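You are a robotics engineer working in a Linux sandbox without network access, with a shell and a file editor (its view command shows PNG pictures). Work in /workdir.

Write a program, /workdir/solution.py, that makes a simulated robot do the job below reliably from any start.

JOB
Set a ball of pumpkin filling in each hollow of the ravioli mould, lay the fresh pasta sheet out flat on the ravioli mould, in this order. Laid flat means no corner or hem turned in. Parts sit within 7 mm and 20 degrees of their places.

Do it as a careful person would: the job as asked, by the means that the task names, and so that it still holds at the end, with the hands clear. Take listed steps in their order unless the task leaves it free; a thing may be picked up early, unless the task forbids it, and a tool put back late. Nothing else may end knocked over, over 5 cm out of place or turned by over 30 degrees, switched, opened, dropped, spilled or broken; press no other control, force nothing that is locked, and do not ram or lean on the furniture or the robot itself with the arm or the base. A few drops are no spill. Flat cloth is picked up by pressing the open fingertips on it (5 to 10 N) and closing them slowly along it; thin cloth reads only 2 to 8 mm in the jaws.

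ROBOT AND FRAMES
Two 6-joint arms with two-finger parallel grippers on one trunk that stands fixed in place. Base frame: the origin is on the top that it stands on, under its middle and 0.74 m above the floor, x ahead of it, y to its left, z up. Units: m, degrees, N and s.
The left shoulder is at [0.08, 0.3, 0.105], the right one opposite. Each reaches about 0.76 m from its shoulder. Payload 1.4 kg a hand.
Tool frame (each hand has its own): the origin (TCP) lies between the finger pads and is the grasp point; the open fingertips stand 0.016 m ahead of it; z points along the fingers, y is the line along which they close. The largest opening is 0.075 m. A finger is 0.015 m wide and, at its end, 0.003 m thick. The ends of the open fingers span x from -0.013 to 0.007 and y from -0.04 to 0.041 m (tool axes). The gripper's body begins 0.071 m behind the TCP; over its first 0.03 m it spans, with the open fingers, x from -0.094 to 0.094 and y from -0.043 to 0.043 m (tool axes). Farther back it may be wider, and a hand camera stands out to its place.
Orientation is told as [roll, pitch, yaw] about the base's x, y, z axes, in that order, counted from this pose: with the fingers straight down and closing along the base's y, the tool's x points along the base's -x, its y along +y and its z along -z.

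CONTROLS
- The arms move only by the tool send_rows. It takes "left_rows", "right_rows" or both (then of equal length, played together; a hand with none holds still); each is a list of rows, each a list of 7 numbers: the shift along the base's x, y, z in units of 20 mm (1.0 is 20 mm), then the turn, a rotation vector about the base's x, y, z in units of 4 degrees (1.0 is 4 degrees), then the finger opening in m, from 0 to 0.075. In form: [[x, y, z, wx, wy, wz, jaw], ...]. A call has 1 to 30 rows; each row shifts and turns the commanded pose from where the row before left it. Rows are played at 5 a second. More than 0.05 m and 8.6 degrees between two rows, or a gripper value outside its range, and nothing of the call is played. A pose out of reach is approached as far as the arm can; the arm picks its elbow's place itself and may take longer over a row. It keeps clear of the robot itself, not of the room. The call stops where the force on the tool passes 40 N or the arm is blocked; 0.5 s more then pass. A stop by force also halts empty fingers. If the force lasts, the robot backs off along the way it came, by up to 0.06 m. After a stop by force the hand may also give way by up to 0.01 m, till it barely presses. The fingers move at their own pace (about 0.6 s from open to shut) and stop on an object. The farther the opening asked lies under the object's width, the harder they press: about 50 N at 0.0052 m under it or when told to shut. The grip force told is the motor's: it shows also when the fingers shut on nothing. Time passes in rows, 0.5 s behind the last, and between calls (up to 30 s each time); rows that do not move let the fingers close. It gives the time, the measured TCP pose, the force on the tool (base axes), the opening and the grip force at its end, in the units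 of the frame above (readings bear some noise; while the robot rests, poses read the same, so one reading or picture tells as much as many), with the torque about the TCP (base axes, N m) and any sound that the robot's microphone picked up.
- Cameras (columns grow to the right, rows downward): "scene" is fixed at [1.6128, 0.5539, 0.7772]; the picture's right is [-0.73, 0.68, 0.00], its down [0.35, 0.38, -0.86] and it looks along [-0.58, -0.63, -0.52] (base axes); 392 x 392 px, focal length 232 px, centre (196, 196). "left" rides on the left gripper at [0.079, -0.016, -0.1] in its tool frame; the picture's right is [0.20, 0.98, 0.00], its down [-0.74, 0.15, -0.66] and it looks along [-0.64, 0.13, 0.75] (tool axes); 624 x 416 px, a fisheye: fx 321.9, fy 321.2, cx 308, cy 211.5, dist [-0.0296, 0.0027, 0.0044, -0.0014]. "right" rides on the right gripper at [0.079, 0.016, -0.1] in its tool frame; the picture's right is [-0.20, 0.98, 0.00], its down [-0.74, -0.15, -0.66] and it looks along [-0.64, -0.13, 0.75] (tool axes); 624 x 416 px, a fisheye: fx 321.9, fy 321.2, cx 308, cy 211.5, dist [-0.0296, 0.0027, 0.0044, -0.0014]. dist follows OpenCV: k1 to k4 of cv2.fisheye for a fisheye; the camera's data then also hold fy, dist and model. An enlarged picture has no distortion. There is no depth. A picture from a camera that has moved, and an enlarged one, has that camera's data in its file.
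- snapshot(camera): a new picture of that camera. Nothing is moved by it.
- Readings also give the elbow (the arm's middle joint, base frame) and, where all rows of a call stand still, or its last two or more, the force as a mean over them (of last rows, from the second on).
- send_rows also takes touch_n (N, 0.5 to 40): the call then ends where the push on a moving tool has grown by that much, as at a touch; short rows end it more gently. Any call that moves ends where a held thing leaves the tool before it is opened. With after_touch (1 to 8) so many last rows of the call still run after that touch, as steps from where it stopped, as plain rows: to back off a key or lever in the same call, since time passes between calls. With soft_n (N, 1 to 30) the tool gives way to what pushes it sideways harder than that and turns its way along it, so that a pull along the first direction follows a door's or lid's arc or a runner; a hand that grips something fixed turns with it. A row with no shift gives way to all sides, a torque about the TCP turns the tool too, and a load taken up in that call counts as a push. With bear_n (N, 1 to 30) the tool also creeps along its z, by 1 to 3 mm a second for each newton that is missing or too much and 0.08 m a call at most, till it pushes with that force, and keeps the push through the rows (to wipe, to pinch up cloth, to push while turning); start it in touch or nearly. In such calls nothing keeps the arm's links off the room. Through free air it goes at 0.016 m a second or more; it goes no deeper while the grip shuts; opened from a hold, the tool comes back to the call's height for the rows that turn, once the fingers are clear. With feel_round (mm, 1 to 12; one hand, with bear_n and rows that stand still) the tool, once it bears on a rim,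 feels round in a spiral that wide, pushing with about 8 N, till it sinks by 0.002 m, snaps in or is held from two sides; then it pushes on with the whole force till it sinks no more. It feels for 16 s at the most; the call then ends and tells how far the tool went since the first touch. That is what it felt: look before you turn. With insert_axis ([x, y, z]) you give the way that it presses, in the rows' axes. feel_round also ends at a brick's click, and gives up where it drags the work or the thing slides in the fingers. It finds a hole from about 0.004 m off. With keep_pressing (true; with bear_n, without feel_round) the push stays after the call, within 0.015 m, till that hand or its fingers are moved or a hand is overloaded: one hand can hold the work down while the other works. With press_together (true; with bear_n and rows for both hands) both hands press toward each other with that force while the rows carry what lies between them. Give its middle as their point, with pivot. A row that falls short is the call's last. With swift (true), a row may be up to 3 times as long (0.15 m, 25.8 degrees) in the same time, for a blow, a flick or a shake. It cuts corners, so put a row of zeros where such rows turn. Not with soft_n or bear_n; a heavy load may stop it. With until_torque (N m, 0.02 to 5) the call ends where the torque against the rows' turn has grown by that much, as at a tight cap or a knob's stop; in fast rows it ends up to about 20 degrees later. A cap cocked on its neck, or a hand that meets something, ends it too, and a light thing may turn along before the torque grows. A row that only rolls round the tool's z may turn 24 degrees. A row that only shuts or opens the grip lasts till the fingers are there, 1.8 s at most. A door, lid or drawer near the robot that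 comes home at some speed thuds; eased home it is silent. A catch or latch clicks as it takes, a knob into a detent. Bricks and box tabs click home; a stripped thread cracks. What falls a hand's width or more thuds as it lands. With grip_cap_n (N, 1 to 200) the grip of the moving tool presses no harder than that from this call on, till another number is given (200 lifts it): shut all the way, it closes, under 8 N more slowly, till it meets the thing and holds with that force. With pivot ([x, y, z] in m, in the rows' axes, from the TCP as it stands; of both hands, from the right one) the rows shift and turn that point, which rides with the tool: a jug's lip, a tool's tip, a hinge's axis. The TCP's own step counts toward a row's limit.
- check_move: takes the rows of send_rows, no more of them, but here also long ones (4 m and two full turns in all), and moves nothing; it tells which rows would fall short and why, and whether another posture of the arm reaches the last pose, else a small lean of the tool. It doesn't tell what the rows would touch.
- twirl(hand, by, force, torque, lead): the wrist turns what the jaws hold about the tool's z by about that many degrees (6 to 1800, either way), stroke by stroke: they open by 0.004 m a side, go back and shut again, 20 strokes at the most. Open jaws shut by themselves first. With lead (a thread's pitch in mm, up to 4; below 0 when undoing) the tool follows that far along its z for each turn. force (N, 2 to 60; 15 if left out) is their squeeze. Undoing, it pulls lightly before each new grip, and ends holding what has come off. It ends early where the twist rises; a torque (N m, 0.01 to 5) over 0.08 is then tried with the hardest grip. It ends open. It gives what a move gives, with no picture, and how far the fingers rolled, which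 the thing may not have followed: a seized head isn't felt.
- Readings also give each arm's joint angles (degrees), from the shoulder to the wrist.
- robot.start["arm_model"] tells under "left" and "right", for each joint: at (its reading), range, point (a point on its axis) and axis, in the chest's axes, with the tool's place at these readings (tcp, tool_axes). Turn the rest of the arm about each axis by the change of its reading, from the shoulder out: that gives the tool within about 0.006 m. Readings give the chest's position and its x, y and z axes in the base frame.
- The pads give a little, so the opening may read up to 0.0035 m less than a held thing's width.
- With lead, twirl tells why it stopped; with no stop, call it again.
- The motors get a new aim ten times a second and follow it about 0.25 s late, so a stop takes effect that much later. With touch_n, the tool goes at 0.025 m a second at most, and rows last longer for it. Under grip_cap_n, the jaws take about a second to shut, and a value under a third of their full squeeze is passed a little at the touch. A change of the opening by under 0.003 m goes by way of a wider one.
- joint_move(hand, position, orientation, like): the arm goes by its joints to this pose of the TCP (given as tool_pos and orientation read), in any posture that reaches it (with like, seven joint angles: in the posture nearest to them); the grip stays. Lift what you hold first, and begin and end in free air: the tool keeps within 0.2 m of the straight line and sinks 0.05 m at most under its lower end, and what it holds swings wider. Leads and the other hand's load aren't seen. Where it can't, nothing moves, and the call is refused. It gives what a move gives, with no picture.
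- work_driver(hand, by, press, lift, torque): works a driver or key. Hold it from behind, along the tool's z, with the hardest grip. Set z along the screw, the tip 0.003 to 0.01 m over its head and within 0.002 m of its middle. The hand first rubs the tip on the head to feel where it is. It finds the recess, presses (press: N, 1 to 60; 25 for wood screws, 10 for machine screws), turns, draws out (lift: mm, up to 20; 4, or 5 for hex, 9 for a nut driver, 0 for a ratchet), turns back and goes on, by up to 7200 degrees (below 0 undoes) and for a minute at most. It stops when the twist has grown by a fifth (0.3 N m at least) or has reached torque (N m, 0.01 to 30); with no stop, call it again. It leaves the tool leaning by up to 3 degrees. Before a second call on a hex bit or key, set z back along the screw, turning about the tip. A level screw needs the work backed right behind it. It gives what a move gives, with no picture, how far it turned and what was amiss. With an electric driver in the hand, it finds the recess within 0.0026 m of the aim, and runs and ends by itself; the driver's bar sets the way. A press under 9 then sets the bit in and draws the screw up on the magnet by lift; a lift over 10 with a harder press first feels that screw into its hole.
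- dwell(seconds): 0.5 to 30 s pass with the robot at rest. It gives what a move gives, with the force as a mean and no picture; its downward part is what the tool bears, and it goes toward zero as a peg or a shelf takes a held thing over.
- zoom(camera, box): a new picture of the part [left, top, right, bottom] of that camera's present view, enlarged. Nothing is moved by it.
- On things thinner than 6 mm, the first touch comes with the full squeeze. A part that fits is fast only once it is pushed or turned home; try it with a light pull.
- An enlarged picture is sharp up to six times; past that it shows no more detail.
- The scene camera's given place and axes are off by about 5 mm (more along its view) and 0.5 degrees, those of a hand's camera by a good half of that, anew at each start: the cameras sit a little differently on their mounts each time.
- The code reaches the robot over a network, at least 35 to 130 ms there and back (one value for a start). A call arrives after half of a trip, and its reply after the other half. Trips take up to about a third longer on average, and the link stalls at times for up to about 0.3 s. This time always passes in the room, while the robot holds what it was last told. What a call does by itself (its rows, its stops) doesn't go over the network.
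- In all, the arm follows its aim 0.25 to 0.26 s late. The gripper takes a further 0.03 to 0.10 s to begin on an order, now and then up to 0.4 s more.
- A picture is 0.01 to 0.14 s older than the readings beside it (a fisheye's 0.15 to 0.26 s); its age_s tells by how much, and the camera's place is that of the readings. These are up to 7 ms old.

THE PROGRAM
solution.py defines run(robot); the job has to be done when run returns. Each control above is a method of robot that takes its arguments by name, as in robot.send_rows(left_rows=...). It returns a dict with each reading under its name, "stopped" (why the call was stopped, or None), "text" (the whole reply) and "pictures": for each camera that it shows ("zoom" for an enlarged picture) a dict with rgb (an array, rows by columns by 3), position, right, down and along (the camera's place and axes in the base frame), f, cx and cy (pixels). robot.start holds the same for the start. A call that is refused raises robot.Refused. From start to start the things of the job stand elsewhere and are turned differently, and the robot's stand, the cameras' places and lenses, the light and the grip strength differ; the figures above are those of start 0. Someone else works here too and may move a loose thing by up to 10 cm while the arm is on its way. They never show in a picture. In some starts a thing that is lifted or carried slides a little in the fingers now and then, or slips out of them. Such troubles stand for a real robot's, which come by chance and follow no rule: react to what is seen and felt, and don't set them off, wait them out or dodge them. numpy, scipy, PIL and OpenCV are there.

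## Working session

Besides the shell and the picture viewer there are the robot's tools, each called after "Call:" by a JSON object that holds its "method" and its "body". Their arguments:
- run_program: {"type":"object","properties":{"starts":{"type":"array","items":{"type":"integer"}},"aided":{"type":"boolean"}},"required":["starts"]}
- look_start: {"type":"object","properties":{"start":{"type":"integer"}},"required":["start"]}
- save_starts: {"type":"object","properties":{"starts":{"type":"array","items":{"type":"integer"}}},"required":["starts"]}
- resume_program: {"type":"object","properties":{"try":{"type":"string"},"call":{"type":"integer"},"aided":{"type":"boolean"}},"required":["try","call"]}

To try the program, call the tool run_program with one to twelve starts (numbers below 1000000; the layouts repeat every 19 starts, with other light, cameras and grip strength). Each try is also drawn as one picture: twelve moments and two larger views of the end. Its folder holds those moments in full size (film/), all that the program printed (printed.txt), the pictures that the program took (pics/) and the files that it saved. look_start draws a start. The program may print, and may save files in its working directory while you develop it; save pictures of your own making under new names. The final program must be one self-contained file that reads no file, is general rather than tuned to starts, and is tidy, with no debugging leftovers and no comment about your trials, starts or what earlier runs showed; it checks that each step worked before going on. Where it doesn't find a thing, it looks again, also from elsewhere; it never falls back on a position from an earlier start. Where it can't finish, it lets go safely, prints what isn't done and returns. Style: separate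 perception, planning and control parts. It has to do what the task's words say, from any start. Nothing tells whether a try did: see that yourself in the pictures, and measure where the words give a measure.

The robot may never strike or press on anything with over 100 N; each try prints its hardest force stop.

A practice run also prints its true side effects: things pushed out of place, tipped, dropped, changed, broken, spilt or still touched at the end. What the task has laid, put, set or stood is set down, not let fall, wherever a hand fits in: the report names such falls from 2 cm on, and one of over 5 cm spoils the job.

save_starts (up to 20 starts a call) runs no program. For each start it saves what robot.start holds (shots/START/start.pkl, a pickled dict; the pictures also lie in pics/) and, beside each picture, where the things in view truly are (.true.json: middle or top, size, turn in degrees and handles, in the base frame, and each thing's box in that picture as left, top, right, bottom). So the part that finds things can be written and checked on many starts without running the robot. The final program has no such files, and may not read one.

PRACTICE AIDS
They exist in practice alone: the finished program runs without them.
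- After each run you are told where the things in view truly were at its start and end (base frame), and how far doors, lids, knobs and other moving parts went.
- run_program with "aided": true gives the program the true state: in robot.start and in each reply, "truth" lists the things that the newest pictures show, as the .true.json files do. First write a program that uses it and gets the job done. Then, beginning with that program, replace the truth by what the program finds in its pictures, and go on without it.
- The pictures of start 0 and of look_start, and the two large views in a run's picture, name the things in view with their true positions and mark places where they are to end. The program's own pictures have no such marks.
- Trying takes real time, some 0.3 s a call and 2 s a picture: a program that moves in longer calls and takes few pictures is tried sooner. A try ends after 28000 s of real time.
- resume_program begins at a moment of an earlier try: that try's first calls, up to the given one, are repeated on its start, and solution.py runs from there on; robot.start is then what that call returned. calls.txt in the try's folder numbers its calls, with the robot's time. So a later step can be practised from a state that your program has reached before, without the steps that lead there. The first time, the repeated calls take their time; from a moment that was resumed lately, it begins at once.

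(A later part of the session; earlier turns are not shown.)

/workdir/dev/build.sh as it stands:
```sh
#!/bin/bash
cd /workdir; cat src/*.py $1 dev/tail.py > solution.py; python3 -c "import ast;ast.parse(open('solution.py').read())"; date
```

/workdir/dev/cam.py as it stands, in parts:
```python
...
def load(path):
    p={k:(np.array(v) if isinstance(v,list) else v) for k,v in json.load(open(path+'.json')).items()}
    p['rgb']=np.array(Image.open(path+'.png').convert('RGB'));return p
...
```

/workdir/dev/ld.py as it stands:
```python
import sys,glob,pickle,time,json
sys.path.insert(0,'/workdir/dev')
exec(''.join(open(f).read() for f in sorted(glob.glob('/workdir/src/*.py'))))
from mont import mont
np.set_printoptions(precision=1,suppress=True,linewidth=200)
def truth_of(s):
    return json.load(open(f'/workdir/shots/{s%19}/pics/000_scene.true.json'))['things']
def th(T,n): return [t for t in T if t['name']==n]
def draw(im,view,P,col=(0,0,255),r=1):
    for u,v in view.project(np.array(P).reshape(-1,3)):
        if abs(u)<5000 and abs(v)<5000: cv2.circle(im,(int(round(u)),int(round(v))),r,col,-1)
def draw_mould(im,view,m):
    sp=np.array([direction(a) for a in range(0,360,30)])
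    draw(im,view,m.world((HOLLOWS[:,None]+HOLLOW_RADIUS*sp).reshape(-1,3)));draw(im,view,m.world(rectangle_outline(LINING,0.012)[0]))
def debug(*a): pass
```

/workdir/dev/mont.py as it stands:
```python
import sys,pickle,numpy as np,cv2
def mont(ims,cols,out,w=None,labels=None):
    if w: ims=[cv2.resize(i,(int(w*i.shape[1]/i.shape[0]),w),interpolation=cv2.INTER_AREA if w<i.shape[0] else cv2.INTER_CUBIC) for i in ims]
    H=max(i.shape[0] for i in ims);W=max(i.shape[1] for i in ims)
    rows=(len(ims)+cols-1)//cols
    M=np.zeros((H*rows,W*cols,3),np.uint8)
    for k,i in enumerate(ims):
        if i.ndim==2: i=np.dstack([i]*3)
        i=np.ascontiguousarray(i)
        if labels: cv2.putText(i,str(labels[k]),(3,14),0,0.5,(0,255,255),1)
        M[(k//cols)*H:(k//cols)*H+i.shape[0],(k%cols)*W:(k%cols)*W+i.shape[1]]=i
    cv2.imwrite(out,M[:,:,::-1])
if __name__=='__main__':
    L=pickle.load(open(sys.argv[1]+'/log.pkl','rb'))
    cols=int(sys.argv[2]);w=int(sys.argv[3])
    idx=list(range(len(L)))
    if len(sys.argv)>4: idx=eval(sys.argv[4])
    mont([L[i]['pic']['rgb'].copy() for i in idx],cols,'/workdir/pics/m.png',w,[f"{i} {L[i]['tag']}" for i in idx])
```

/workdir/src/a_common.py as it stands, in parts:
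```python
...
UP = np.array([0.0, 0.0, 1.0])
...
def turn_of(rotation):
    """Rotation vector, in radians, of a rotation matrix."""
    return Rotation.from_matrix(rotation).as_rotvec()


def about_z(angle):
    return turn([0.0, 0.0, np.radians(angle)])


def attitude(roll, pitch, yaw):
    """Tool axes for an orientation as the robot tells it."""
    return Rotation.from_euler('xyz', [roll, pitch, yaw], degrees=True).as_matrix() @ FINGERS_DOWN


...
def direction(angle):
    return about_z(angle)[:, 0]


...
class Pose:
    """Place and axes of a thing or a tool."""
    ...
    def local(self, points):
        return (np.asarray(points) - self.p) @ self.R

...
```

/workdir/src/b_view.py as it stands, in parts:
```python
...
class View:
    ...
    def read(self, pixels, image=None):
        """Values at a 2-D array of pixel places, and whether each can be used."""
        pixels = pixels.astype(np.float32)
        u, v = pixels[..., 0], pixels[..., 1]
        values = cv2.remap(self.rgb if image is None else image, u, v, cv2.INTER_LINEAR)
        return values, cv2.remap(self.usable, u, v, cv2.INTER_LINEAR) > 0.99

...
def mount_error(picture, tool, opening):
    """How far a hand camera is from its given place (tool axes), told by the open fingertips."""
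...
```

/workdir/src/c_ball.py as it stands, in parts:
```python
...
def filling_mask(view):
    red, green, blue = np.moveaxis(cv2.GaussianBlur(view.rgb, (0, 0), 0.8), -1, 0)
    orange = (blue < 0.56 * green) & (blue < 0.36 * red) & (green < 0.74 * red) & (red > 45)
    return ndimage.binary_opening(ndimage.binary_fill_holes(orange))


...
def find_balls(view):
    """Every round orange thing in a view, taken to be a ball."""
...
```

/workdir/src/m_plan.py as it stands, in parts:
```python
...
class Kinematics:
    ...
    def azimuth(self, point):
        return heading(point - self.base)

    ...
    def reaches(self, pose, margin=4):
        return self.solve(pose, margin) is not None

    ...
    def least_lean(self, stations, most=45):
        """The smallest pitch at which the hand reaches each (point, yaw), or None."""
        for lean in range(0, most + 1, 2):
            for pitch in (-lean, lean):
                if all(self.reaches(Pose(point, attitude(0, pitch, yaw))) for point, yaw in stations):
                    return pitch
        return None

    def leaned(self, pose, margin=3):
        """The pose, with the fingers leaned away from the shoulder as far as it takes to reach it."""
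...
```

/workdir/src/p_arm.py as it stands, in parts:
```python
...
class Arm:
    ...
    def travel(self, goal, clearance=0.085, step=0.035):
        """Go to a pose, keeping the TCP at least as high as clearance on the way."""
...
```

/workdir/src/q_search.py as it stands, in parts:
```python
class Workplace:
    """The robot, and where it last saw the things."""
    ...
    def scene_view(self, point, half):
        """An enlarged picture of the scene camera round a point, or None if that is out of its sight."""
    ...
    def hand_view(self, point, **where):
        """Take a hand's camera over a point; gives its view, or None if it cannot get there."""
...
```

Call:
{"method": "run_program", "body": {"starts": [0,8,10,4,7,5], "aided": true}}

```text
start 0: the program ran to its end; ended at 56 s after 43 calls; force stops 0; side effects: none; picture: runs/011_start0/film.png
truly, at the start (base frame, m): ravioli mould middle [0.407, 0.087, 0.013], turned 40.0 degrees; fresh pasta sheet middle [0.596, 0.286, 0.023], its own corners [[0.577, 0.172, 0.026], [0.704, 0.307, 0.001], [0.618, 0.396, 0.03], [0.488, 0.267, 0.026]], 99% lying open; ravioli mould top [0.407, 0.087, 0.026], turned 40.0 degrees; pasta board middle [0.566, 0.305, 0.014], turned 81.0 degrees; white platter middle [0.169, -0.124, 0.006], turned 46.0 degrees
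truly, at the end (base frame, m): ravioli mould middle [0.407, 0.087, 0.013], turned 40.0 degrees; pumpkin filling ball middle [0.148, -0.201, 0.018], turned 51.0 degrees; pumpkin filling ball middle [0.194, -0.147, 0.018], turned 4.0 degrees; pumpkin filling ball middle [0.243, -0.103, 0.018], turned -117.0 degrees; pumpkin filling ball middle [0.14, -0.098, 0.018], turned -171.0 degrees; pumpkin filling ball middle [0.189, -0.053, 0.018], turned 43.0 degrees; fresh pasta sheet middle [0.396, 0.103, 0.028], its own corners [[0.359, -0.006, 0.027], [0.511, 0.109, 0.027], [0.427, 0.209, 0.025], [0.289, 0.101, 0.017]], 100% lying open; ravioli mould top [0.407, 0.087, 0.026], turned 40.0 degrees; pasta board middle [0.566, 0.305, 0.014], turned 81.0 degrees; white platter middle [0.169, -0.124, 0.006], turned 46.0 degrees
[0 0s] reverse
[8 12s] close p [564.6 317.6  46.6] lag [ 2.5 -1.1  5. ] w 2.9
[9 14s] lift p [562.4 317.7  57.9] lag [ 0.3 -1.  -2.1] w 2.9
[12 17s] page sheet [615. 270.  49.] [[586,171,27],[687,323,1],[587,346,70],[538,280,50]] 0.63
[14 21s] up sheet [622. 266. 135.] [[603,224,59],[649,307,66],[571,305,157],[563,288,133]] 0.42
[16 25s] over sheet [  3.4 -79.9 104. ] [[-44,-84,31],[49,-74,29],[11,-15,124],[-15,-18,114]] 0.4
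[18 29s] lay sheet [  2.3 -34.6  38. ] [[-95,-64,1],[92,-77,-4],[58,27,51],[-46,34,53]] 0.66
[20 31s] lay sheet [  3.9 -12.4  20. ] [[-93,-61,1],[97,-67,1],[66,54,18],[-57,58,16]] 0.81
[22 33s] lay sheet [4.1 9.6 8. ] [[-95,-45,1],[96,-56,1],[82,72,0],[-67,79,-6]] 0.9
[24 34s] lay sheet [ 4.3 16.   3. ] [[-95,-40,1],[95,-52,1],[91,77,-2],[-73,85,-10]] 0.94
[28 38s] open sheet [ 3.5 16.6  2. ] [[-96,-42,1],[94,-54,1],[96,76,0],[-79,86,-8]] 1.0
[30 44s] press p [430.1 108.   49.2] lag [-0.6  1.1  2.2] w 0.0
[31 45s] dragged p [437.5 113.1  48.3] lag [-0.9 -0.3  1.3] w 0.0
[33 46s] moved sheet [ 3.5 16.6  2. ] [[-96,-42,1],[94,-54,1],[96,76,0],[-79,86,-8]] 1.0
[37 51s] press p [430.6 108.5  43.1] lag [-0.1  1.6  2.1] w 0.0
[38 52s] dragged p [427.7 113.2  42.9] lag [ 3.4 -1.4  1.9] w 0.0
[40 53s] moved sheet [ 1.9 19.3  2. ] [[-97,-40,1],[94,-50,1],[94,81,-1],[-81,87,-9]] 1.0

start 8: the program ran to its end; ended at 60 s after 47 calls; force stops 0; side effects: none; picture: runs/011_start8/film.png
truly, at the start (base frame, m): ravioli mould middle [0.403, 0.08, 0.013], turned 42.0 degrees; pumpkin filling ball middle [0.156, -0.21, 0.018], turned 50.0 degrees; pumpkin filling ball middle [0.203, -0.158, 0.018], turned 2.0 degrees; pumpkin filling ball middle [0.253, -0.114, 0.018], turned -118.0 degrees; pumpkin filling ball middle [0.107, -0.153, 0.018], turned -51.0 degrees; pumpkin filling ball middle [0.15, -0.107, 0.018], turned -173.0 degrees; pumpkin filling ball middle [0.2, -0.063, 0.018], turned 42.0 degrees; fresh pasta sheet middle [0.596, 0.287, 0.019], its own corners [[0.571, 0.176, 0.001], [0.706, 0.31, 0.001], [0.619, 0.395, 0.029], [0.488, 0.265, 0.029]], 96% lying open; ravioli mould top [0.403, 0.08, 0.026], turned 42.0 degrees; pasta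 board middle [0.553, 0.316, 0.014], turned 57.0 degrees; white platter middle [0.179, -0.134, 0.006], turned 44.0 degrees
truly, at the end (base frame, m): ravioli mould middle [0.403, 0.08, 0.013], turned 42.0 degrees; pumpkin filling ball middle [0.156, -0.21, 0.018], turned 50.0 degrees; pumpkin filling ball middle [0.203, -0.158, 0.018], turned 2.0 degrees; pumpkin filling ball middle [0.253, -0.114, 0.018], turned -118.0 degrees; pumpkin filling ball middle [0.107, -0.153, 0.018], turned -51.0 degrees; pumpkin filling ball middle [0.15, -0.107, 0.018], turned -173.0 degrees; pumpkin filling ball middle [0.2, -0.063, 0.018], turned 42.0 degrees; fresh pasta sheet middle [0.401, 0.099, 0.029], its own corners [[0.369, -0.011, 0.027], [0.465, 0.118, 0.027], [0.428, 0.205, 0.023], [0.295, 0.094, 0.019]], 93% lying open; ravioli mould top [0.403, 0.08, 0.026], turned 42.0 degrees; white platter middle [0.179, -0.134, 0.006], turned 44.0 degrees; pasta board middle [0.553, 0.316, 0.014], turned 57.0 degrees
[0 0s] reverse
[10 15s] close p [566.  313.3  48.9] lag [ 4.7 -3.6  6.4] w 3.0
[11 16s] lift p [563.6 315.   61.3] lag [ 2.3 -1.9  1.3] w 3.0
[14 19s] page sheet [616. 279.  43.] [[595,187,1],[687,346,1],[576,338,63],[537,275,60]] 0.59
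[16 23s] up sheet [619. 269. 123.] [[604,227,43],[637,313,52],[564,284,147],[555,282,134]] 0.38
[18 28s] over sheet [ 10.  -69.6  94. ] [[-37,-71,19],[55,-54,19],[1,-11,122],[-11,-13,118]] 0.36
[20 32s] lay sheet [  8.5 -39.9  34. ] [[-85,-82,-8],[63,-51,7],[60,26,39],[-61,20,61]] 0.62
[22 34s] lay sheet [  7.1 -13.1  21. ] [[-93,-56,1],[63,-42,4],[81,42,17],[-60,58,38]] 0.78
[24 35s] lay sheet [8.1 7.5 9. ] [[-90,-49,1],[67,-20,1],[91,69,5],[-67,76,9]] 0.87
[26 37s] lay sheet [ 8.5 13.9  3. ] [[-90,-45,1],[68,-16,1],[97,74,-2],[-69,81,-7]] 0.9
[30 40s] open sheet [ 8.5 13.9  3. ] [[-90,-46,1],[68,-16,1],[101,73,0],[-73,82,-7]] 0.93
[34 48s] press p [424.5 102.1  44.3] lag [-1.5  1.4  3.3] w 0.0
[35 49s] dragged p [428.3 107.6  44.1] lag [-5.2  0.2  3.1] w 0.0
[37 50s] moved sheet [11.3 14.   3. ] [[-86,-46,1],[71,-14,1],[103,74,-2],[-70,82,-6]] 0.94
[41 54s] press p [424.2 101.2  44.3] lag [-1.8  0.5  3.3] w 0.0
[42 56s] dragged p [422.8 104.7  44.4] lag [ 3.5 -3.5  3.4] w 0.0
[44 57s] moved sheet [11.2 15.5  3. ] [[-86,-45,1],[72,-13,1],[102,76,-3],[-71,83,-7]] 0.93

start 10: the program ran to its end; ended at 54 s after 44 calls; force stops 0; side effects: none; picture: runs/011_start10/film.png
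truly, at the start (base frame, m): ravioli mould middle [0.4, 0.097, 0.013], turned 43.0 degrees; pumpkin filling ball middle [0.264, -0.112, 0.018], turned -113.0 degrees; fresh pasta sheet middle [0.597, 0.287, 0.019], its own corners [[0.572, 0.176, 0.001], [0.707, 0.311, 0.001], [0.619, 0.395, 0.029], [0.489, 0.265, 0.029]], 97% lying open; ravioli mould top [0.4, 0.097, 0.026], turned 43.0 degrees; pasta board middle [0.567, 0.333, 0.014], turned 50.0 degrees; white platter middle [0.192, -0.138, 0.006], turned 49.0 degrees
truly, at the end (base frame, m): ravioli mould middle [0.4, 0.097, 0.013], turned 43.0 degrees; pumpkin filling ball middle [0.176, -0.216, 0.018], turned 55.0 degrees; pumpkin filling ball middle [0.218, -0.159, 0.018], turned 7.0 degrees; pumpkin filling ball middle [0.264, -0.112, 0.018], turned -113.0 degrees; pumpkin filling ball middle [0.161, -0.113, 0.018], turned -168.0 degrees; pumpkin filling ball middle [0.207, -0.065, 0.018], turned 47.0 degrees; fresh pasta sheet middle [0.408, 0.082, 0.031], its own corners [[0.298, 0.054, 0.027], [0.426, 0.193, 0.027], [0.476, 0.128, 0.061], [0.382, -0.01, 0.063]], 86% lying open; ravioli mould top [0.4, 0.097, 0.026], turned 43.0 degrees; white platter middle [0.192, -0.138, 0.006], turned 49.0 degrees; pasta board middle [0.567, 0.333, 0.014], turned 50.0 degrees
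[0 0s] flip
[9 11s] close p [565.8 314.   43.2] lag [ 3.9 -2.7  6.3] w 2.9
[10 13s] lift p [563.9 314.   60.9] lag [ 2.  -2.7  0.9] w 2.9
[13 17s] up sheet [563. 319. 139.] [[533,277,59],[584,369,69],[520,358,171],[486,316,161]] 0.38
[15 22s] over sheet [ -5.8  86.1 107. ] [[-63,89,33],[53,101,33],[11,147,138],[-54,145,147]] 0.37
[17 26s] lay sheet [-6.9 36.5 39. ] [[-82,71,1],[59,81,0],[45,88,62],[-71,79,71]] 0.33
[19 28s] lay sheet [-5.2  7.6 23. ] [[-103,45,1],[85,52,1],[69,36,39],[-81,33,48]] 0.5
[21 30s] lay sheet [-6.1 -6.6 10. ] [[-103,43,1],[85,52,1],[76,1,19],[-84,-1,29]] 0.69
[23 31s] lay sheet [ -6.6 -13.    4. ] [[-105,37,1],[84,50,1],[76,-11,5],[-88,-18,12]] 0.76
[27 35s] open sheet [ -5.7 -19.3   5. ] [[-105,37,1],[84,50,1],[76,-35,36],[-88,-72,35]] 0.88
[31 42s] press p [423.7 118.2  44.7] lag [1.  0.1 3.7] w 0.0
[32 43s] dragged p [426.2 122.2  44.3] lag [-3.8 -2.8  3.3] w 0.0
[34 44s] moved sheet [ -4.3 -17.8   5. ] [[-104,38,1],[85,50,1],[76,-31,35],[-87,-68,37]] 0.87
[38 49s] press p [421.6 117.9  44.5] lag [-1.1 -0.2  3.5] w 0.0
[39 51s] dragged p [421.2 121.1  44.3] lag [ 5.3 -4.4  3.3] w 0.0
[41 52s] moved sheet [ -4.4 -16.4   5. ] [[-104,38,1],[84,52,1],[77,-28,35],[-86,-66,37]] 0.86

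start 4: the program ran to its end; ended at 53 s after 42 calls; force stops 0; side effects: none; picture: runs/011_start4/film.png
truly, at the start (base frame, m): ravioli mould middle [0.391, 0.091, 0.013], turned 53.0 degrees; pumpkin filling ball middle [0.254, -0.114, 0.018], turned -119.0 degrees; fresh pasta sheet middle [0.597, 0.287, 0.025], its own corners [[0.572, 0.177, 0.009], [0.704, 0.313, 0.001], [0.617, 0.396, 0.029], [0.487, 0.266, 0.029]], 99% lying open; ravioli mould top [0.391, 0.091, 0.026], turned 53.0 degrees; pasta board middle [0.569, 0.286, 0.014], turned 49.0 degrees; white platter middle [0.18, -0.133, 0.006], turned 43.0 degrees
truly, at the end (base frame, m): ravioli mould middle [0.391, 0.091, 0.013], turned 53.0 degrees; pumpkin filling ball middle [0.156, -0.208, 0.018], turned 49.0 degrees; pumpkin filling ball middle [0.204, -0.157, 0.018], turned 1.0 degrees; pumpkin filling ball middle [0.254, -0.114, 0.018], turned -119.0 degrees; pumpkin filling ball middle [0.152, -0.105, 0.018], turned -174.0 degrees; pumpkin filling ball middle [0.202, -0.062, 0.018], turned 41.0 degrees; fresh pasta sheet middle [0.383, 0.083, 0.028], its own corners [[0.373, -0.028, 0.023], [0.491, 0.12, 0.027], [0.384, 0.193, 0.027], [0.286, 0.041, 0.024]], 96% lying open; ravioli mould top [0.391, 0.091, 0.026], turned 53.0 degrees; pasta board middle [0.569, 0.286, 0.014], turned 49.0 degrees; white platter middle [0.18, -0.133, 0.006], turned 43.0 degrees
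[0 0s] drag70
[11 19s] close p [544.1 238.4  45.4] lag [5.9 4.8 6.6] w 2.9
[12 20s] lift p [539.9 236.5  61.1] lag [1.7 2.9 1.1] w 2.9
[15 23s] up sheet [575. 255.  55.] [[558,169,95],[671,253,1],[598,352,29],[489,250,93]] 0.73
[17 26s] lay sheet [140.   -4.7  30. ] [[66,-54,66],[211,-79,3],[224,50,-4],[77,53,70]] 0.73
[19 29s] lay sheet [73.6  0.4 26. ] [[-1,-55,64],[153,-63,-17],[144,66,-25],[4,52,71]] 0.74
[21 32s] lay sheet [ 1.6  1.2 29. ] [[-70,-54,63],[82,-62,1],[76,66,1],[-66,52,70]] 0.75
[23 34s] lay sheet [-7.6  1.8 11. ] [[-94,-53,26],[82,-62,1],[76,66,1],[-89,53,32]] 0.87
[25 35s] lay sheet [-10.6   0.8   4. ] [[-102,-53,2],[83,-62,1],[77,67,1],[-100,50,9]] 0.93
[29 39s] open sheet [-11.2   1.6   2. ] [[-106,-57,-3],[83,-62,1],[77,67,1],[-103,54,-2]] 0.96
[31 42s] press p [408.4 116.4  49.8] lag [-1.3  0.6  2.8] w 0.0
[32 44s] dragged p [414.  123.5  48.6] lag [-1.7 -0.2  1.6] w 0.0
[34 45s] moved sheet [-11.2   1.6   2. ] [[-106,-57,-3],[83,-62,1],[77,67,1],[-103,54,-2]] 0.96
[36 47s] press p [408.7 116.6  49.6] lag [-1.   0.8  2.6] w 0.0
[37 49s] dragged p [400.7 122.5  47.9] lag [-1.   0.7  0.9] w 0.0
[39 50s] moved sheet [-11.2   1.6   2. ] [[-106,-57,-3],[83,-62,1],[77,67,1],[-103,54,-2]] 0.96

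start 7: the program ran to its end; ended at 58 s after 44 calls; force stops 0; side effects: none; picture: runs/011_start7/film.png
truly, at the start (base frame, m): ravioli mould middle [0.387, 0.077, 0.013], turned 31.0 degrees; pumpkin filling ball middle [0.255, -0.112, 0.018], turned -121.0 degrees; pumpkin filling ball middle [0.152, -0.1, 0.018], turned -175.0 degrees; pumpkin filling ball middle [0.204, -0.058, 0.018], turned 39.0 degrees; fresh pasta sheet middle [0.597, 0.287, 0.027], its own corners [[0.577, 0.172, 0.029], [0.703, 0.311, 0.001], [0.617, 0.396, 0.029], [0.488, 0.266, 0.019]], 100% lying open; ravioli mould top [0.387, 0.077, 0.026], turned 31.0 degrees; pasta board middle [0.591, 0.29, 0.014], turned 60.0 degrees; white platter middle [0.18, -0.128, 0.006], turned 42.0 degrees
truly, at the end (base frame, m): ravioli mould middle [0.387, 0.077, 0.013], turned 31.0 degrees; pumpkin filling ball middle [0.154, -0.203, 0.018], turned 47.0 degrees; pumpkin filling ball middle [0.203, -0.153, 0.018], turned 0.0 degrees; pumpkin filling ball middle [0.255, -0.112, 0.018], turned -121.0 degrees; pumpkin filling ball middle [0.152, -0.1, 0.018], turned -175.0 degrees; pumpkin filling ball middle [0.204, -0.058, 0.018], turned 39.0 degrees; fresh pasta sheet middle [0.375, 0.069, 0.028], its own corners [[0.319, -0.027, 0.02], [0.488, 0.055, 0.027], [0.424, 0.168, 0.027], [0.266, 0.075, 0.025]], 99% lying open; ravioli mould top [0.387, 0.077, 0.026], turned 31.0 degrees; white platter middle [0.18, -0.128, 0.006], turned 42.0 degrees; pasta board middle [0.591, 0.29, 0.014], turned 60.0 degrees
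[0 0s] drag110
[11 20s] close p [546.9 236.6  45.5] lag [4.6 4.7 5.2] w 5.8
[12 21s] lift p [543.5 232.8  63.2] lag [1.2 0.9 3.2] w 3.1
[15 24s] up sheet [566. 235.  78.] [[528,172,133],[651,201,15],[596,316,29],[489,231,120]] 0.62
[17 28s] lay sheet [109.8  -7.6  43. ] [[49,-31,102],[143,-87,-25],[169,40,-25],[56,40,98]] 0.49
[19 31s] lay sheet [59.3 -4.2 48. ] [[-13,-43,97],[115,-75,-22],[117,55,-23],[-10,41,100]] 0.62
[21 33s] lay sheet [ 5.7 -2.2 47. ] [[-61,-38,97],[70,-72,1],[70,57,1],[-57,41,103]] 0.62
[23 37s] lay sheet [-18.5  -1.7   7. ] [[-111,-43,16],[68,-73,1],[73,57,1],[-104,46,16]] 0.91
[25 38s] lay sheet [-14.6  -2.9   2. ] [[-112,-51,-7],[75,-73,1],[79,56,1],[-104,54,0]] 0.97
[29 42s] open sheet [-15.4  -2.4   2. ] [[-113,-54,-7],[75,-74,1],[79,56,1],[-104,60,0]] 0.99
[31 45s] press p [412.5  92.4  49.1] lag [-1.1 -0.6  2.1] w 0.0
[32 47s] dragged p [420.9  96.9  47.1] lag [-1.2 -1.2  0.1] w 0.0
[34 48s] moved sheet [-15.4  -2.4   2. ] [[-113,-54,-7],[75,-74,1],[79,56,1],[-104,60,0]] 0.99
[38 52s] press p [411.6  93.6  44.7] lag [-2.   0.6  3.7] w 0.0
[39 54s] dragged p [410.9  97.5  44.3] lag [ 2.5 -4.   3.3] w 0.0
[41 55s] moved sheet [-14.4  -0.7   2. ] [[-112,-54,-6],[75,-71,1],[79,59,1],[-105,61,-1]] 0.99

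start 5: the program ran to its end; ended at 56 s after 40 calls; force stops 0; side effects: none; picture: runs/011_start5/film.png
truly, at the start (base frame, m): ravioli mould middle [0.404, 0.093, 0.013], turned 61.0 degrees; pumpkin filling ball middle [0.151, -0.201, 0.018], turned 47.0 degrees; pumpkin filling ball middle [0.201, -0.15, 0.018], turned 0.0 degrees; pumpkin filling ball middle [0.252, -0.109, 0.018], turned -121.0 degrees; pumpkin filling ball middle [0.105, -0.142, 0.018], turned -54.0 degrees; pumpkin filling ball middle [0.15, -0.098, 0.018], turned -175.0 degrees; pumpkin filling ball middle [0.201, -0.056, 0.018], turned 39.0 degrees; fresh pasta sheet middle [0.598, 0.286, 0.026], its own corners [[0.577, 0.172, 0.026], [0.704, 0.308, 0.001], [0.618, 0.396, 0.029], [0.497, 0.264, 0.001]], 99% lying open; ravioli mould top [0.404, 0.093, 0.026], turned 61.0 degrees; pasta board middle [0.595, 0.302, 0.014], turned 75.0 degrees; white platter middle [0.177, -0.126, 0.006], turned 42.0 degrees
truly, at the end (base frame, m): ravioli mould middle [0.404, 0.093, 0.013], turned 61.0 degrees; pumpkin filling ball middle [0.151, -0.201, 0.018], turned 47.0 degrees; pumpkin filling ball middle [0.201, -0.15, 0.018], turned 0.0 degrees; pumpkin filling ball middle [0.252, -0.109, 0.018], turned -121.0 degrees; pumpkin filling ball middle [0.105, -0.142, 0.018], turned -54.0 degrees; pumpkin filling ball middle [0.15, -0.098, 0.018], turned -175.0 degrees; pumpkin filling ball middle [0.201, -0.056, 0.018], turned 39.0 degrees; fresh pasta sheet middle [0.384, 0.065, 0.03], its own corners [[0.404, -0.028, 0.023], [0.459, 0.056, 0.027], [0.336, 0.096, 0.027], [0.3, 0.022, 0.018]], 70% lying open; ravioli mould top [0.404, 0.093, 0.026], turned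 61.0 degrees; white platter middle [0.177, -0.126, 0.006], turned 42.0 degrees; pasta board middle [0.596, 0.302, 0.014], turned 75.0 degrees
[0 0s] hang
[9 18s] close p [550.6 233.9  42.8] lag [4.5 3.5 5.7] w 3.0
[10 19s] lift p [546.9 232.6  60.7] lag [0.8 2.2 0.7] w 3.0
[13 25s] up sheet [519. 186. 174.] [[530,136,247],[560,114,99],[507,229,74],[453,203,213]] 0.18
[15 28s] lay sheet [100.8 -12.7 144. ] [[86,-62,220],[98,-95,68],[116,31,44],[60,47,191]] 0.16
[17 31s] lay sheet [37.5  2.5 65. ] [[22,-60,124],[30,-71,1],[-5,53,1],[-5,50,122]] 0.26
[19 34s] lay sheet [ 5.2  2.9 33. ] [[-44,-57,73],[29,-71,1],[-7,53,1],[-61,56,69]] 0.53
[21 37s] lay sheet [-27.5   4.2  12. ] [[-89,-58,30],[2,-68,1],[-24,60,1],[-105,55,23]] 0.63
[23 38s] lay sheet [-32.8   3.5   6. ] [[-102,-57,13],[-1,-67,1],[-28,60,1],[-113,54,3]] 0.67
[27 42s] open sheet [-32.   4.   4.] [[-104,-59,-3],[1,-67,1],[-28,60,1],[-112,57,-8]] 0.71
[29 46s] press p [417.8 120.5  49.2] lag [-1.2  0.4  2.2] w 0.0
[30 47s] dragged p [422.4 129.   48. ] lag [-1.5  0.1  1. ] w 0.0
[32 48s] moved sheet [-32.8   3.5   4. ] [[-105,-58,-3],[-5,-67,1],[-29,61,1],[-113,57,-8]] 0.7
[34 51s] press p [418.9 121.6  49. ] lag [-0.1  1.5  2. ] w 0.0
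[35 52s] dragged p [409.6 126.1  46.1] lag [-0.7  1.1 -0.9] w 0.0
[37 54s] moved sheet [-34.2   3.9   4. ] [[-106,-59,-3],[-6,-66,1],[-30,61,1],[-113,57,-8]] 0.7
```

```bash
cd /workdir && python3 dev/mont.py runs/011_start4 5 290
```

```text
(no output)
```

View /workdir/pics/m.png

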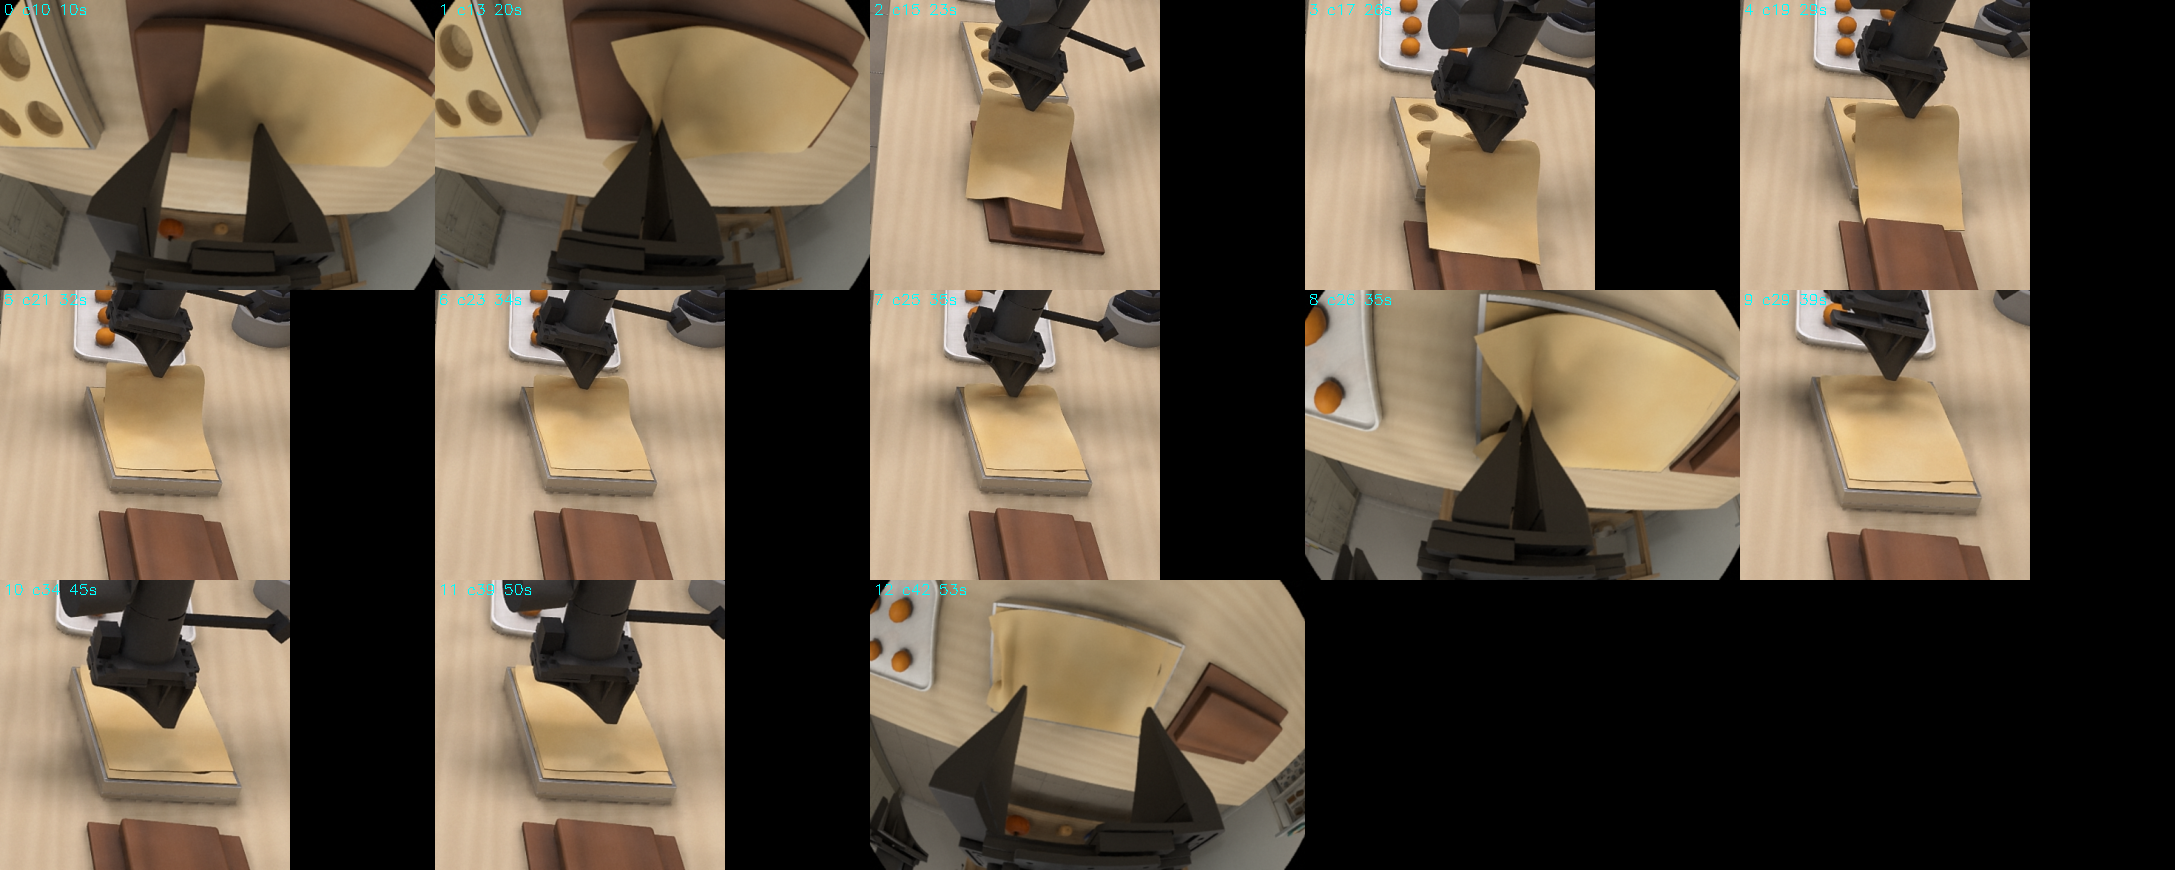

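```bash
cd /workdir && cat > dev/x3.py <<'E'
def _rows(start,poses,jaw=0.05):
    return [[*map(float,(b.p-a.p)/0.02),*map(float,np.degrees(turn_of(b.R@a.R.T))/4),jaw] for a,b in zip([start]+poses,poses)]
def experiment(robot):
    place=Workplace(robot);L,Rr=place.arms;K=L.kinematics
    def chk(arm,P,tag,full=False):
        if not K.reaches(P,1): return 'k'
        r=robot.r.check_move(**{arm.side+'_rows':_rows(arm.aim,[P])})
        if full: print(tag,{k:v for k,v in r.items() if k!='text'},r['text'])
        t=r['text']
        return 'B' if "robot's body" in t else 'A' if 'other arm' in t else 'S' if 'itself' in t else 'x' if 'short' in t and 'no row' not in t.lower() else '.'
    chk(L,Pose(np.array([0.35,0.2,0.05]),attitude(0,0,0)),'ok',True)
    chk(L,Pose(np.array([0.16,0.3,0.05]),attitude(0,0,0)),'near',True)
    L.travel(Pose(np.array([0.28,0.3,0.08]),attitude(0,0,0)))
    for z in (0.045,0.11):
      for pitch in (-10,0,10,20):
        print('z',z,'pitch',pitch,[''.join(chk(L,Pose(np.array([0.06+r,0.3,z]),attitude(0,pitch,yaw)),'') for r in (0.1,0.11,0.12,0.13,0.14,0.16,0.18)) for yaw in (0,30,60)])
    park=Rr.kinematics.leaned(Pose(Rr.kinematics.base+0.27*direction(-70)+0.14*UP,attitude(0,0,-70)))
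    Rr.travel(park);place.scene_view(np.array([0.2,-0.2,0]),0.6)
    L.travel(Pose(np.array([0.2,-0.1,0.1]),attitude(0,-20,-70)))
    for y in (-0.14,-0.18,-0.22,-0.26):
        out=[]
        for x in (0.05,0.08,0.11,0.14,0.17,0.2):
            p=np.array([x,y,0.03]);yaw=K.azimuth(p);pitch=K.least_lean([(p+0.05*UP,yaw)])
            out.append(chk(L,Pose(p,attitude(0,pitch,yaw)),'')+str(pitch))
        print(y,out)
    L.travel(Pose(np.array([0.22,0.05,0.1]),attitude(0,0,0)))
    for y in (0.06,0.02,-0.02):
        print(y,[''.join(chk(L,Pose(np.array([x,y,z]),attitude(0,0,0)),'') for x in (0.1,0.12,0.14,0.16,0.18)) for z in (0.045,0.11)])
    place.scene_view(np.array([0.2,0.1,0]),0.4)
E
dev/build.sh "dev/xl.py dev/x3.py"
```

```text
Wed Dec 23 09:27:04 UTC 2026
```

Call:
{"method": "run_program", "body": {"starts": [9]}}

```text
start 9: the program ran to its end; ended at 27 s after 231 calls; force stops 0; side effects: none; picture: runs/012_start9/film.png
truly, at the start (base frame, m): ravioli mould middle [0.213, 0.207, 0.013], turned -80.0 degrees; pumpkin filling ball middle [0.09, 0.589, 0.018], turned -87.0 degrees; pumpkin filling ball middle [0.092, 0.518, 0.018], turned -134.0 degrees; pumpkin filling ball middle [0.085, 0.453, 0.018], turned 105.0 degrees; pumpkin filling ball middle [0.165, 0.581, 0.018], turned 172.0 degrees; pumpkin filling ball middle [0.165, 0.518, 0.018], turned 51.0 degrees; pumpkin filling ball middle [0.159, 0.452, 0.018], turned -95.0 degrees; fresh pasta sheet middle [0.131, -0.075, 0.023], its own corners [[0.07, 0.02, 0.001], [0.072, -0.17, 0.003], [0.193, -0.166, 0.029], [0.193, 0.018, 0.029]], 99% lying open; ravioli mould top [0.213, 0.207, 0.026], turned -80.0 degrees; pasta board middle [0.162, -0.072, 0.014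], turned -94.0 degrees; white platter middle [0.126, 0.518, 0.006], turned -92.0 degrees
truly, at the end (base frame, m): ravioli mould middle [0.213, 0.207, 0.013], turned -80.0 degrees; pumpkin filling ball middle [0.09, 0.589, 0.018], turned -87.0 degrees; pumpkin filling ball middle [0.092, 0.518, 0.018], turned -134.0 degrees; pumpkin filling ball middle [0.085, 0.453, 0.018], turned 105.0 degrees; pumpkin filling ball middle [0.165, 0.581, 0.018], turned 172.0 degrees; pumpkin filling ball middle [0.165, 0.518, 0.018], turned 51.0 degrees; pumpkin filling ball middle [0.159, 0.452, 0.018], turned -95.0 degrees; fresh pasta sheet middle [0.131, -0.075, 0.023], its own corners [[0.07, 0.02, 0.001], [0.072, -0.17, 0.003], [0.193, -0.166, 0.029], [0.193, 0.018, 0.029]], 99% lying open; ravioli mould top [0.213, 0.207, 0.026], turned -80.0 degrees; pasta board middle [0.162, -0.072, 0.014], turned -94.0 degrees
ok {'stopped': None, 'every row is in reach': '', 'pictures': {}} every row is in reach
near {'stopped': None, 'left hand would fall short': "row 1 (row 1: the arm would meet the robot's body; short by 0.044 m and 0.0 degrees; no clear posture reaches the last pose from here; it does with the tool turned by [0.0, 30.0, 0.0] degrees about the base axes)", 'pictures': {}} left hand would fall short: row 1 (row 1: the arm would meet the robot's body; short by 0.044 m and 0.0 degrees; no clear posture reaches the last pose from here; it does with the tool turned by [0.0, 30.0, 0.0] degrees about the base axes)
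z 0.045 pitch -10 ['BBBBBB.', '.......', 'BBB....']
z 0.045 pitch 0 ['BBBBB..', '.......', 'BB.....']
z 0.045 pitch 10 ['BBB....', '.......', 'B......']
z 0.045 pitch 20 ['B......', '.......', '.......']
z 0.11 pitch -10 ['BB.....', '.......', 'B......']
z 0.11 pitch 0 ['.......', '.......', 'B......']
z 0.11 pitch 10 ['.......', '.......', 'B......']
z 0.11 pitch 20 ['.......', '.......', 'B......']
-0.14 ['.-4', '.-4', '.-4', '.-6', '.-6', '.-8']
-0.18 ['B-10', 'B-10', 'B-12', 'B-12', '.-14', '.-14']
-0.22 ['B-18', 'B-18', 'B-20', 'B-20', '.-22', '.-22']
-0.26 ['B-28', 'B-28', 'B-28', 'B-28', 'A-30', '.-32']
0.06 ['.....', '.....']
0.02 ['.....', '.....']
-0.02 ['.....', '.....']
```

```bash
cd /workdir && python3 dev/mont.py runs/012_start9 2 600 && cat > dev/x3.py <<'E'
def _rows(start,poses,jaw=0.05):
    return [[*map(float,(b.p-a.p)/0.02),*map(float,np.degrees(turn_of(b.R@a.R.T))/4),jaw] for a,b in zip([start]+poses,poses)]
def experiment(robot):
    place=Workplace(robot);L,Rr=place.arms;K=L.kinematics
    def chk(arm,P,tag,full=False):
        if P is None or not K.reaches(P,1): return 'k'
        r=robot.r.check_move(**{arm.side+'_rows':_rows(arm.aim,[P])})
        if full: print(tag,r['text'])
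        t=r['text']
        return 'B' if "robot's body" in t else 'A' if 'other arm' in t else 'S' if 'itself' in t else 'x' if 'short' in t and 'no row' not in t.lower() else '.'
    park=Rr.kinematics.leaned(Pose(Rr.kinematics.base+0.27*direction(-70)+0.14*UP,attitude(0,0,-70)))
    Rr.travel(park)
    L.travel(Pose(np.array([0.2,-0.1,0.1]),attitude(0,-20,-70)))
    print('yaw -90..90')
    for x,y in ((0.1,-0.15),(0.11,-0.18),(0.15,-0.2),(0.14,-0.22),(0.11,-0.22),(0.16,-0.25),(0.05,-0.18),(0.0,-0.15)):
        print(x,y,[''.join(chk(L,K.leaned(Pose(np.array([x,y,z]),attitude(0,-e,K.azimuth(np.array([x,y,0])))@about_z(-a))),'') for a in range(-90,91,30)) for z,e in ((0.03,0),(0.03,35),(0.08,0))])
    chk(L,Pose(np.array([0.14,-0.22,0.03]),attitude(0,-20,-81)),'x',True)
    L.travel(Pose(np.array([0.17,-0.2,0.06]),attitude(0,-20,-77)))
    place.scene_view(np.array([0.12,-0.2,0]),0.3)
E
dev/build.sh "dev/xl.py dev/x3.py"
```

```text
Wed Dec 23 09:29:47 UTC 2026
```

View /workdir/pics/m.png

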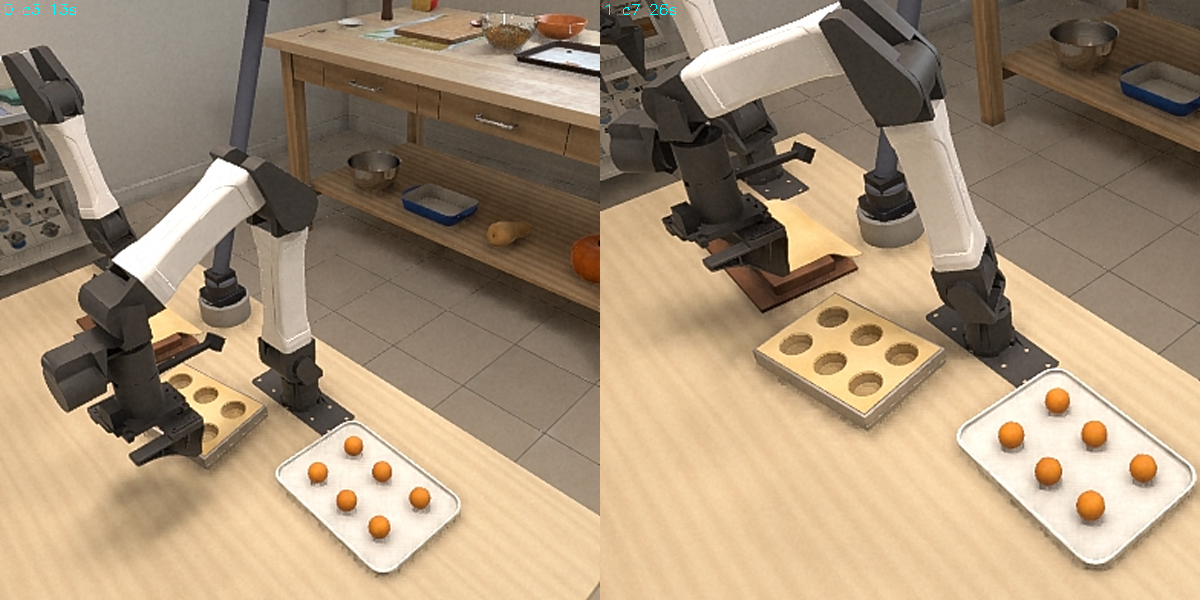

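Call:
{"method": "run_program", "body": {"starts": [0]}}

```text
start 0: the program ran to its end; ended at 24 s after 173 calls; force stops 0; side effects: none; picture: runs/013_start0/film.png
truly, at the start (base frame, m): ravioli mould middle [0.407, 0.087, 0.013], turned 40.0 degrees; fresh pasta sheet middle [0.596, 0.286, 0.023], its own corners [[0.577, 0.172, 0.026], [0.704, 0.307, 0.001], [0.618, 0.396, 0.03], [0.488, 0.267, 0.026]], 99% lying open; ravioli mould top [0.407, 0.087, 0.026], turned 40.0 degrees; pasta board middle [0.566, 0.305, 0.014], turned 81.0 degrees; white platter middle [0.169, -0.124, 0.006], turned 46.0 degrees
truly, at the end (base frame, m): ravioli mould middle [0.407, 0.087, 0.013], turned 40.0 degrees; pumpkin filling ball middle [0.148, -0.201, 0.018], turned 51.0 degrees; pumpkin filling ball middle [0.194, -0.147, 0.018], turned 4.0 degrees; pumpkin filling ball middle [0.243, -0.103, 0.018], turned -117.0 degrees; pumpkin filling ball middle [0.098, -0.145, 0.018], turned -50.0 degrees; pumpkin filling ball middle [0.14, -0.098, 0.018], turned -171.0 degrees; pumpkin filling ball middle [0.189, -0.053, 0.018], turned 43.0 degrees; fresh pasta sheet middle [0.596, 0.286, 0.023], its own corners [[0.577, 0.172, 0.026], [0.704, 0.307, 0.001], [0.618, 0.396, 0.03], [0.488, 0.267, 0.026]], 99% lying open; ravioli mould top [0.407, 0.087, 0.026], turned 40.0 degrees; white platter middle [0.169, -0.124, 0.006], turned 46.0 degrees
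yaw -90..90
0.1 -0.15 ['BB.BBB.', '.......', '.......']
0.11 -0.18 ['BABBBB.', 'B..BBB.', '.......']
0.15 -0.2 ['AABB...', '..B....', '.......']
0.14 -0.22 ['AABBB..', '.BBBB..', 'AA.A...']
0.11 -0.22 ['AABBBBA', 'BBBBBB.', '.ABA...']
0.16 -0.25 ['ABAA...', 'BBBB...', 'A.A....']
0.05 -0.18 ['BBBBBBB', 'BBB.BBB', '.......']
0.0 -0.15 ['.BBB..B', 'BBBBBB.', '.......']
x left hand would fall short: row 1 (row 1: the arm would meet the robot's body; short by 0.021 m and 2.0 degrees; no clear posture reaches the last pose from here)
```

```bash
cd /workdir && cat > /tmp/t.py <<'E'
exec(open('/workdir/dev/ld.py').read())
ims=[];lab=[]
for run in ('009_start13','009_start1'):
    L=pickle.load(open(f'/workdir/runs/{run}/log.pkl','rb'))
    side='left'
    me=[mount_error(e['pic'],Pose(e['p'],e['R']),e['w']) for e in L if e['cam']=='left' and e['w']>0.045]
    me=np.array([m for m in me if m is not None]);print(run,len(me),np.median(me,0)*1000,me.std(0)*1000);mt=np.median(me,0)
    k=0
    for i,e in enumerate(L):
        if e['cam']=='left' and 0.02<e['w']<0.036:
            tool=Pose(e['p'],e['R']);v=hand_view(e['pic'],tool,e['w'],mt)
            B=find_balls(v);near=[(tool.local(b.p)*1000,round(b.whole,2)) for b in B if np.linalg.norm(tool.local(b.p))<0.05]
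            k+=1
            if k<7: print(i,e['tag'],round(e['w']*1000,1),near)
            if k in (1,4,6):
                im=e['pic']['rgb'].copy();im[filling_mask(v)&(np.indices(v.usable.shape).sum(0)%4==0)]=(0,255,0);im[(v.usable==0)&(np.indices(v.usable.shape).sum(0)%4==2)]=(0,0,255)
                ims.append(im[90:270,220:420]);lab.append(f'{run} {i}')
mont(ims,3,'/workdir/pics/m.png',400,lab)
E
python3 /tmp/t.py
```

```text
009_start13 44 [ 0.   1.6 -1. ] [0.8 0.5 1.4]
5 c17 20s 28.1 []
6 c20 22s 28.1 []
9 c32 39s 29.0 []
10 c35 41s 29.0 []
15 c58 74s 29.0 [(array([-13.7,   4.6,  39.7]), np.float64(0.48))]
16 c63 78s 29.0 []
009_start1 13 [-0.4  3.4  1.1] [0.3 0.2 0.3]
6 c17 19s 29.0 [(array([ 0.5, -0.1, 10.4]), np.float64(0.6))]
7 c21 22s 29.0 [(array([ 0.6, -0.1, 10.1]), np.float64(0.6))]
8 c24 25s 29.0 [(array([ 0.6, -0.2,  9.9]), np.float64(0.58))]
12 c41 46s 29.0 [(array([ 0.6,  0.1, 12.3]), np.float64(0.6))]
13 c45 49s 29.0 [(array([ 0.9,  0.1, 11.6]), np.float64(0.56))]
14 c48 51s 29.0 [(array([ 0.9,  0.1, 11.7]), np.float64(0.5))]
```

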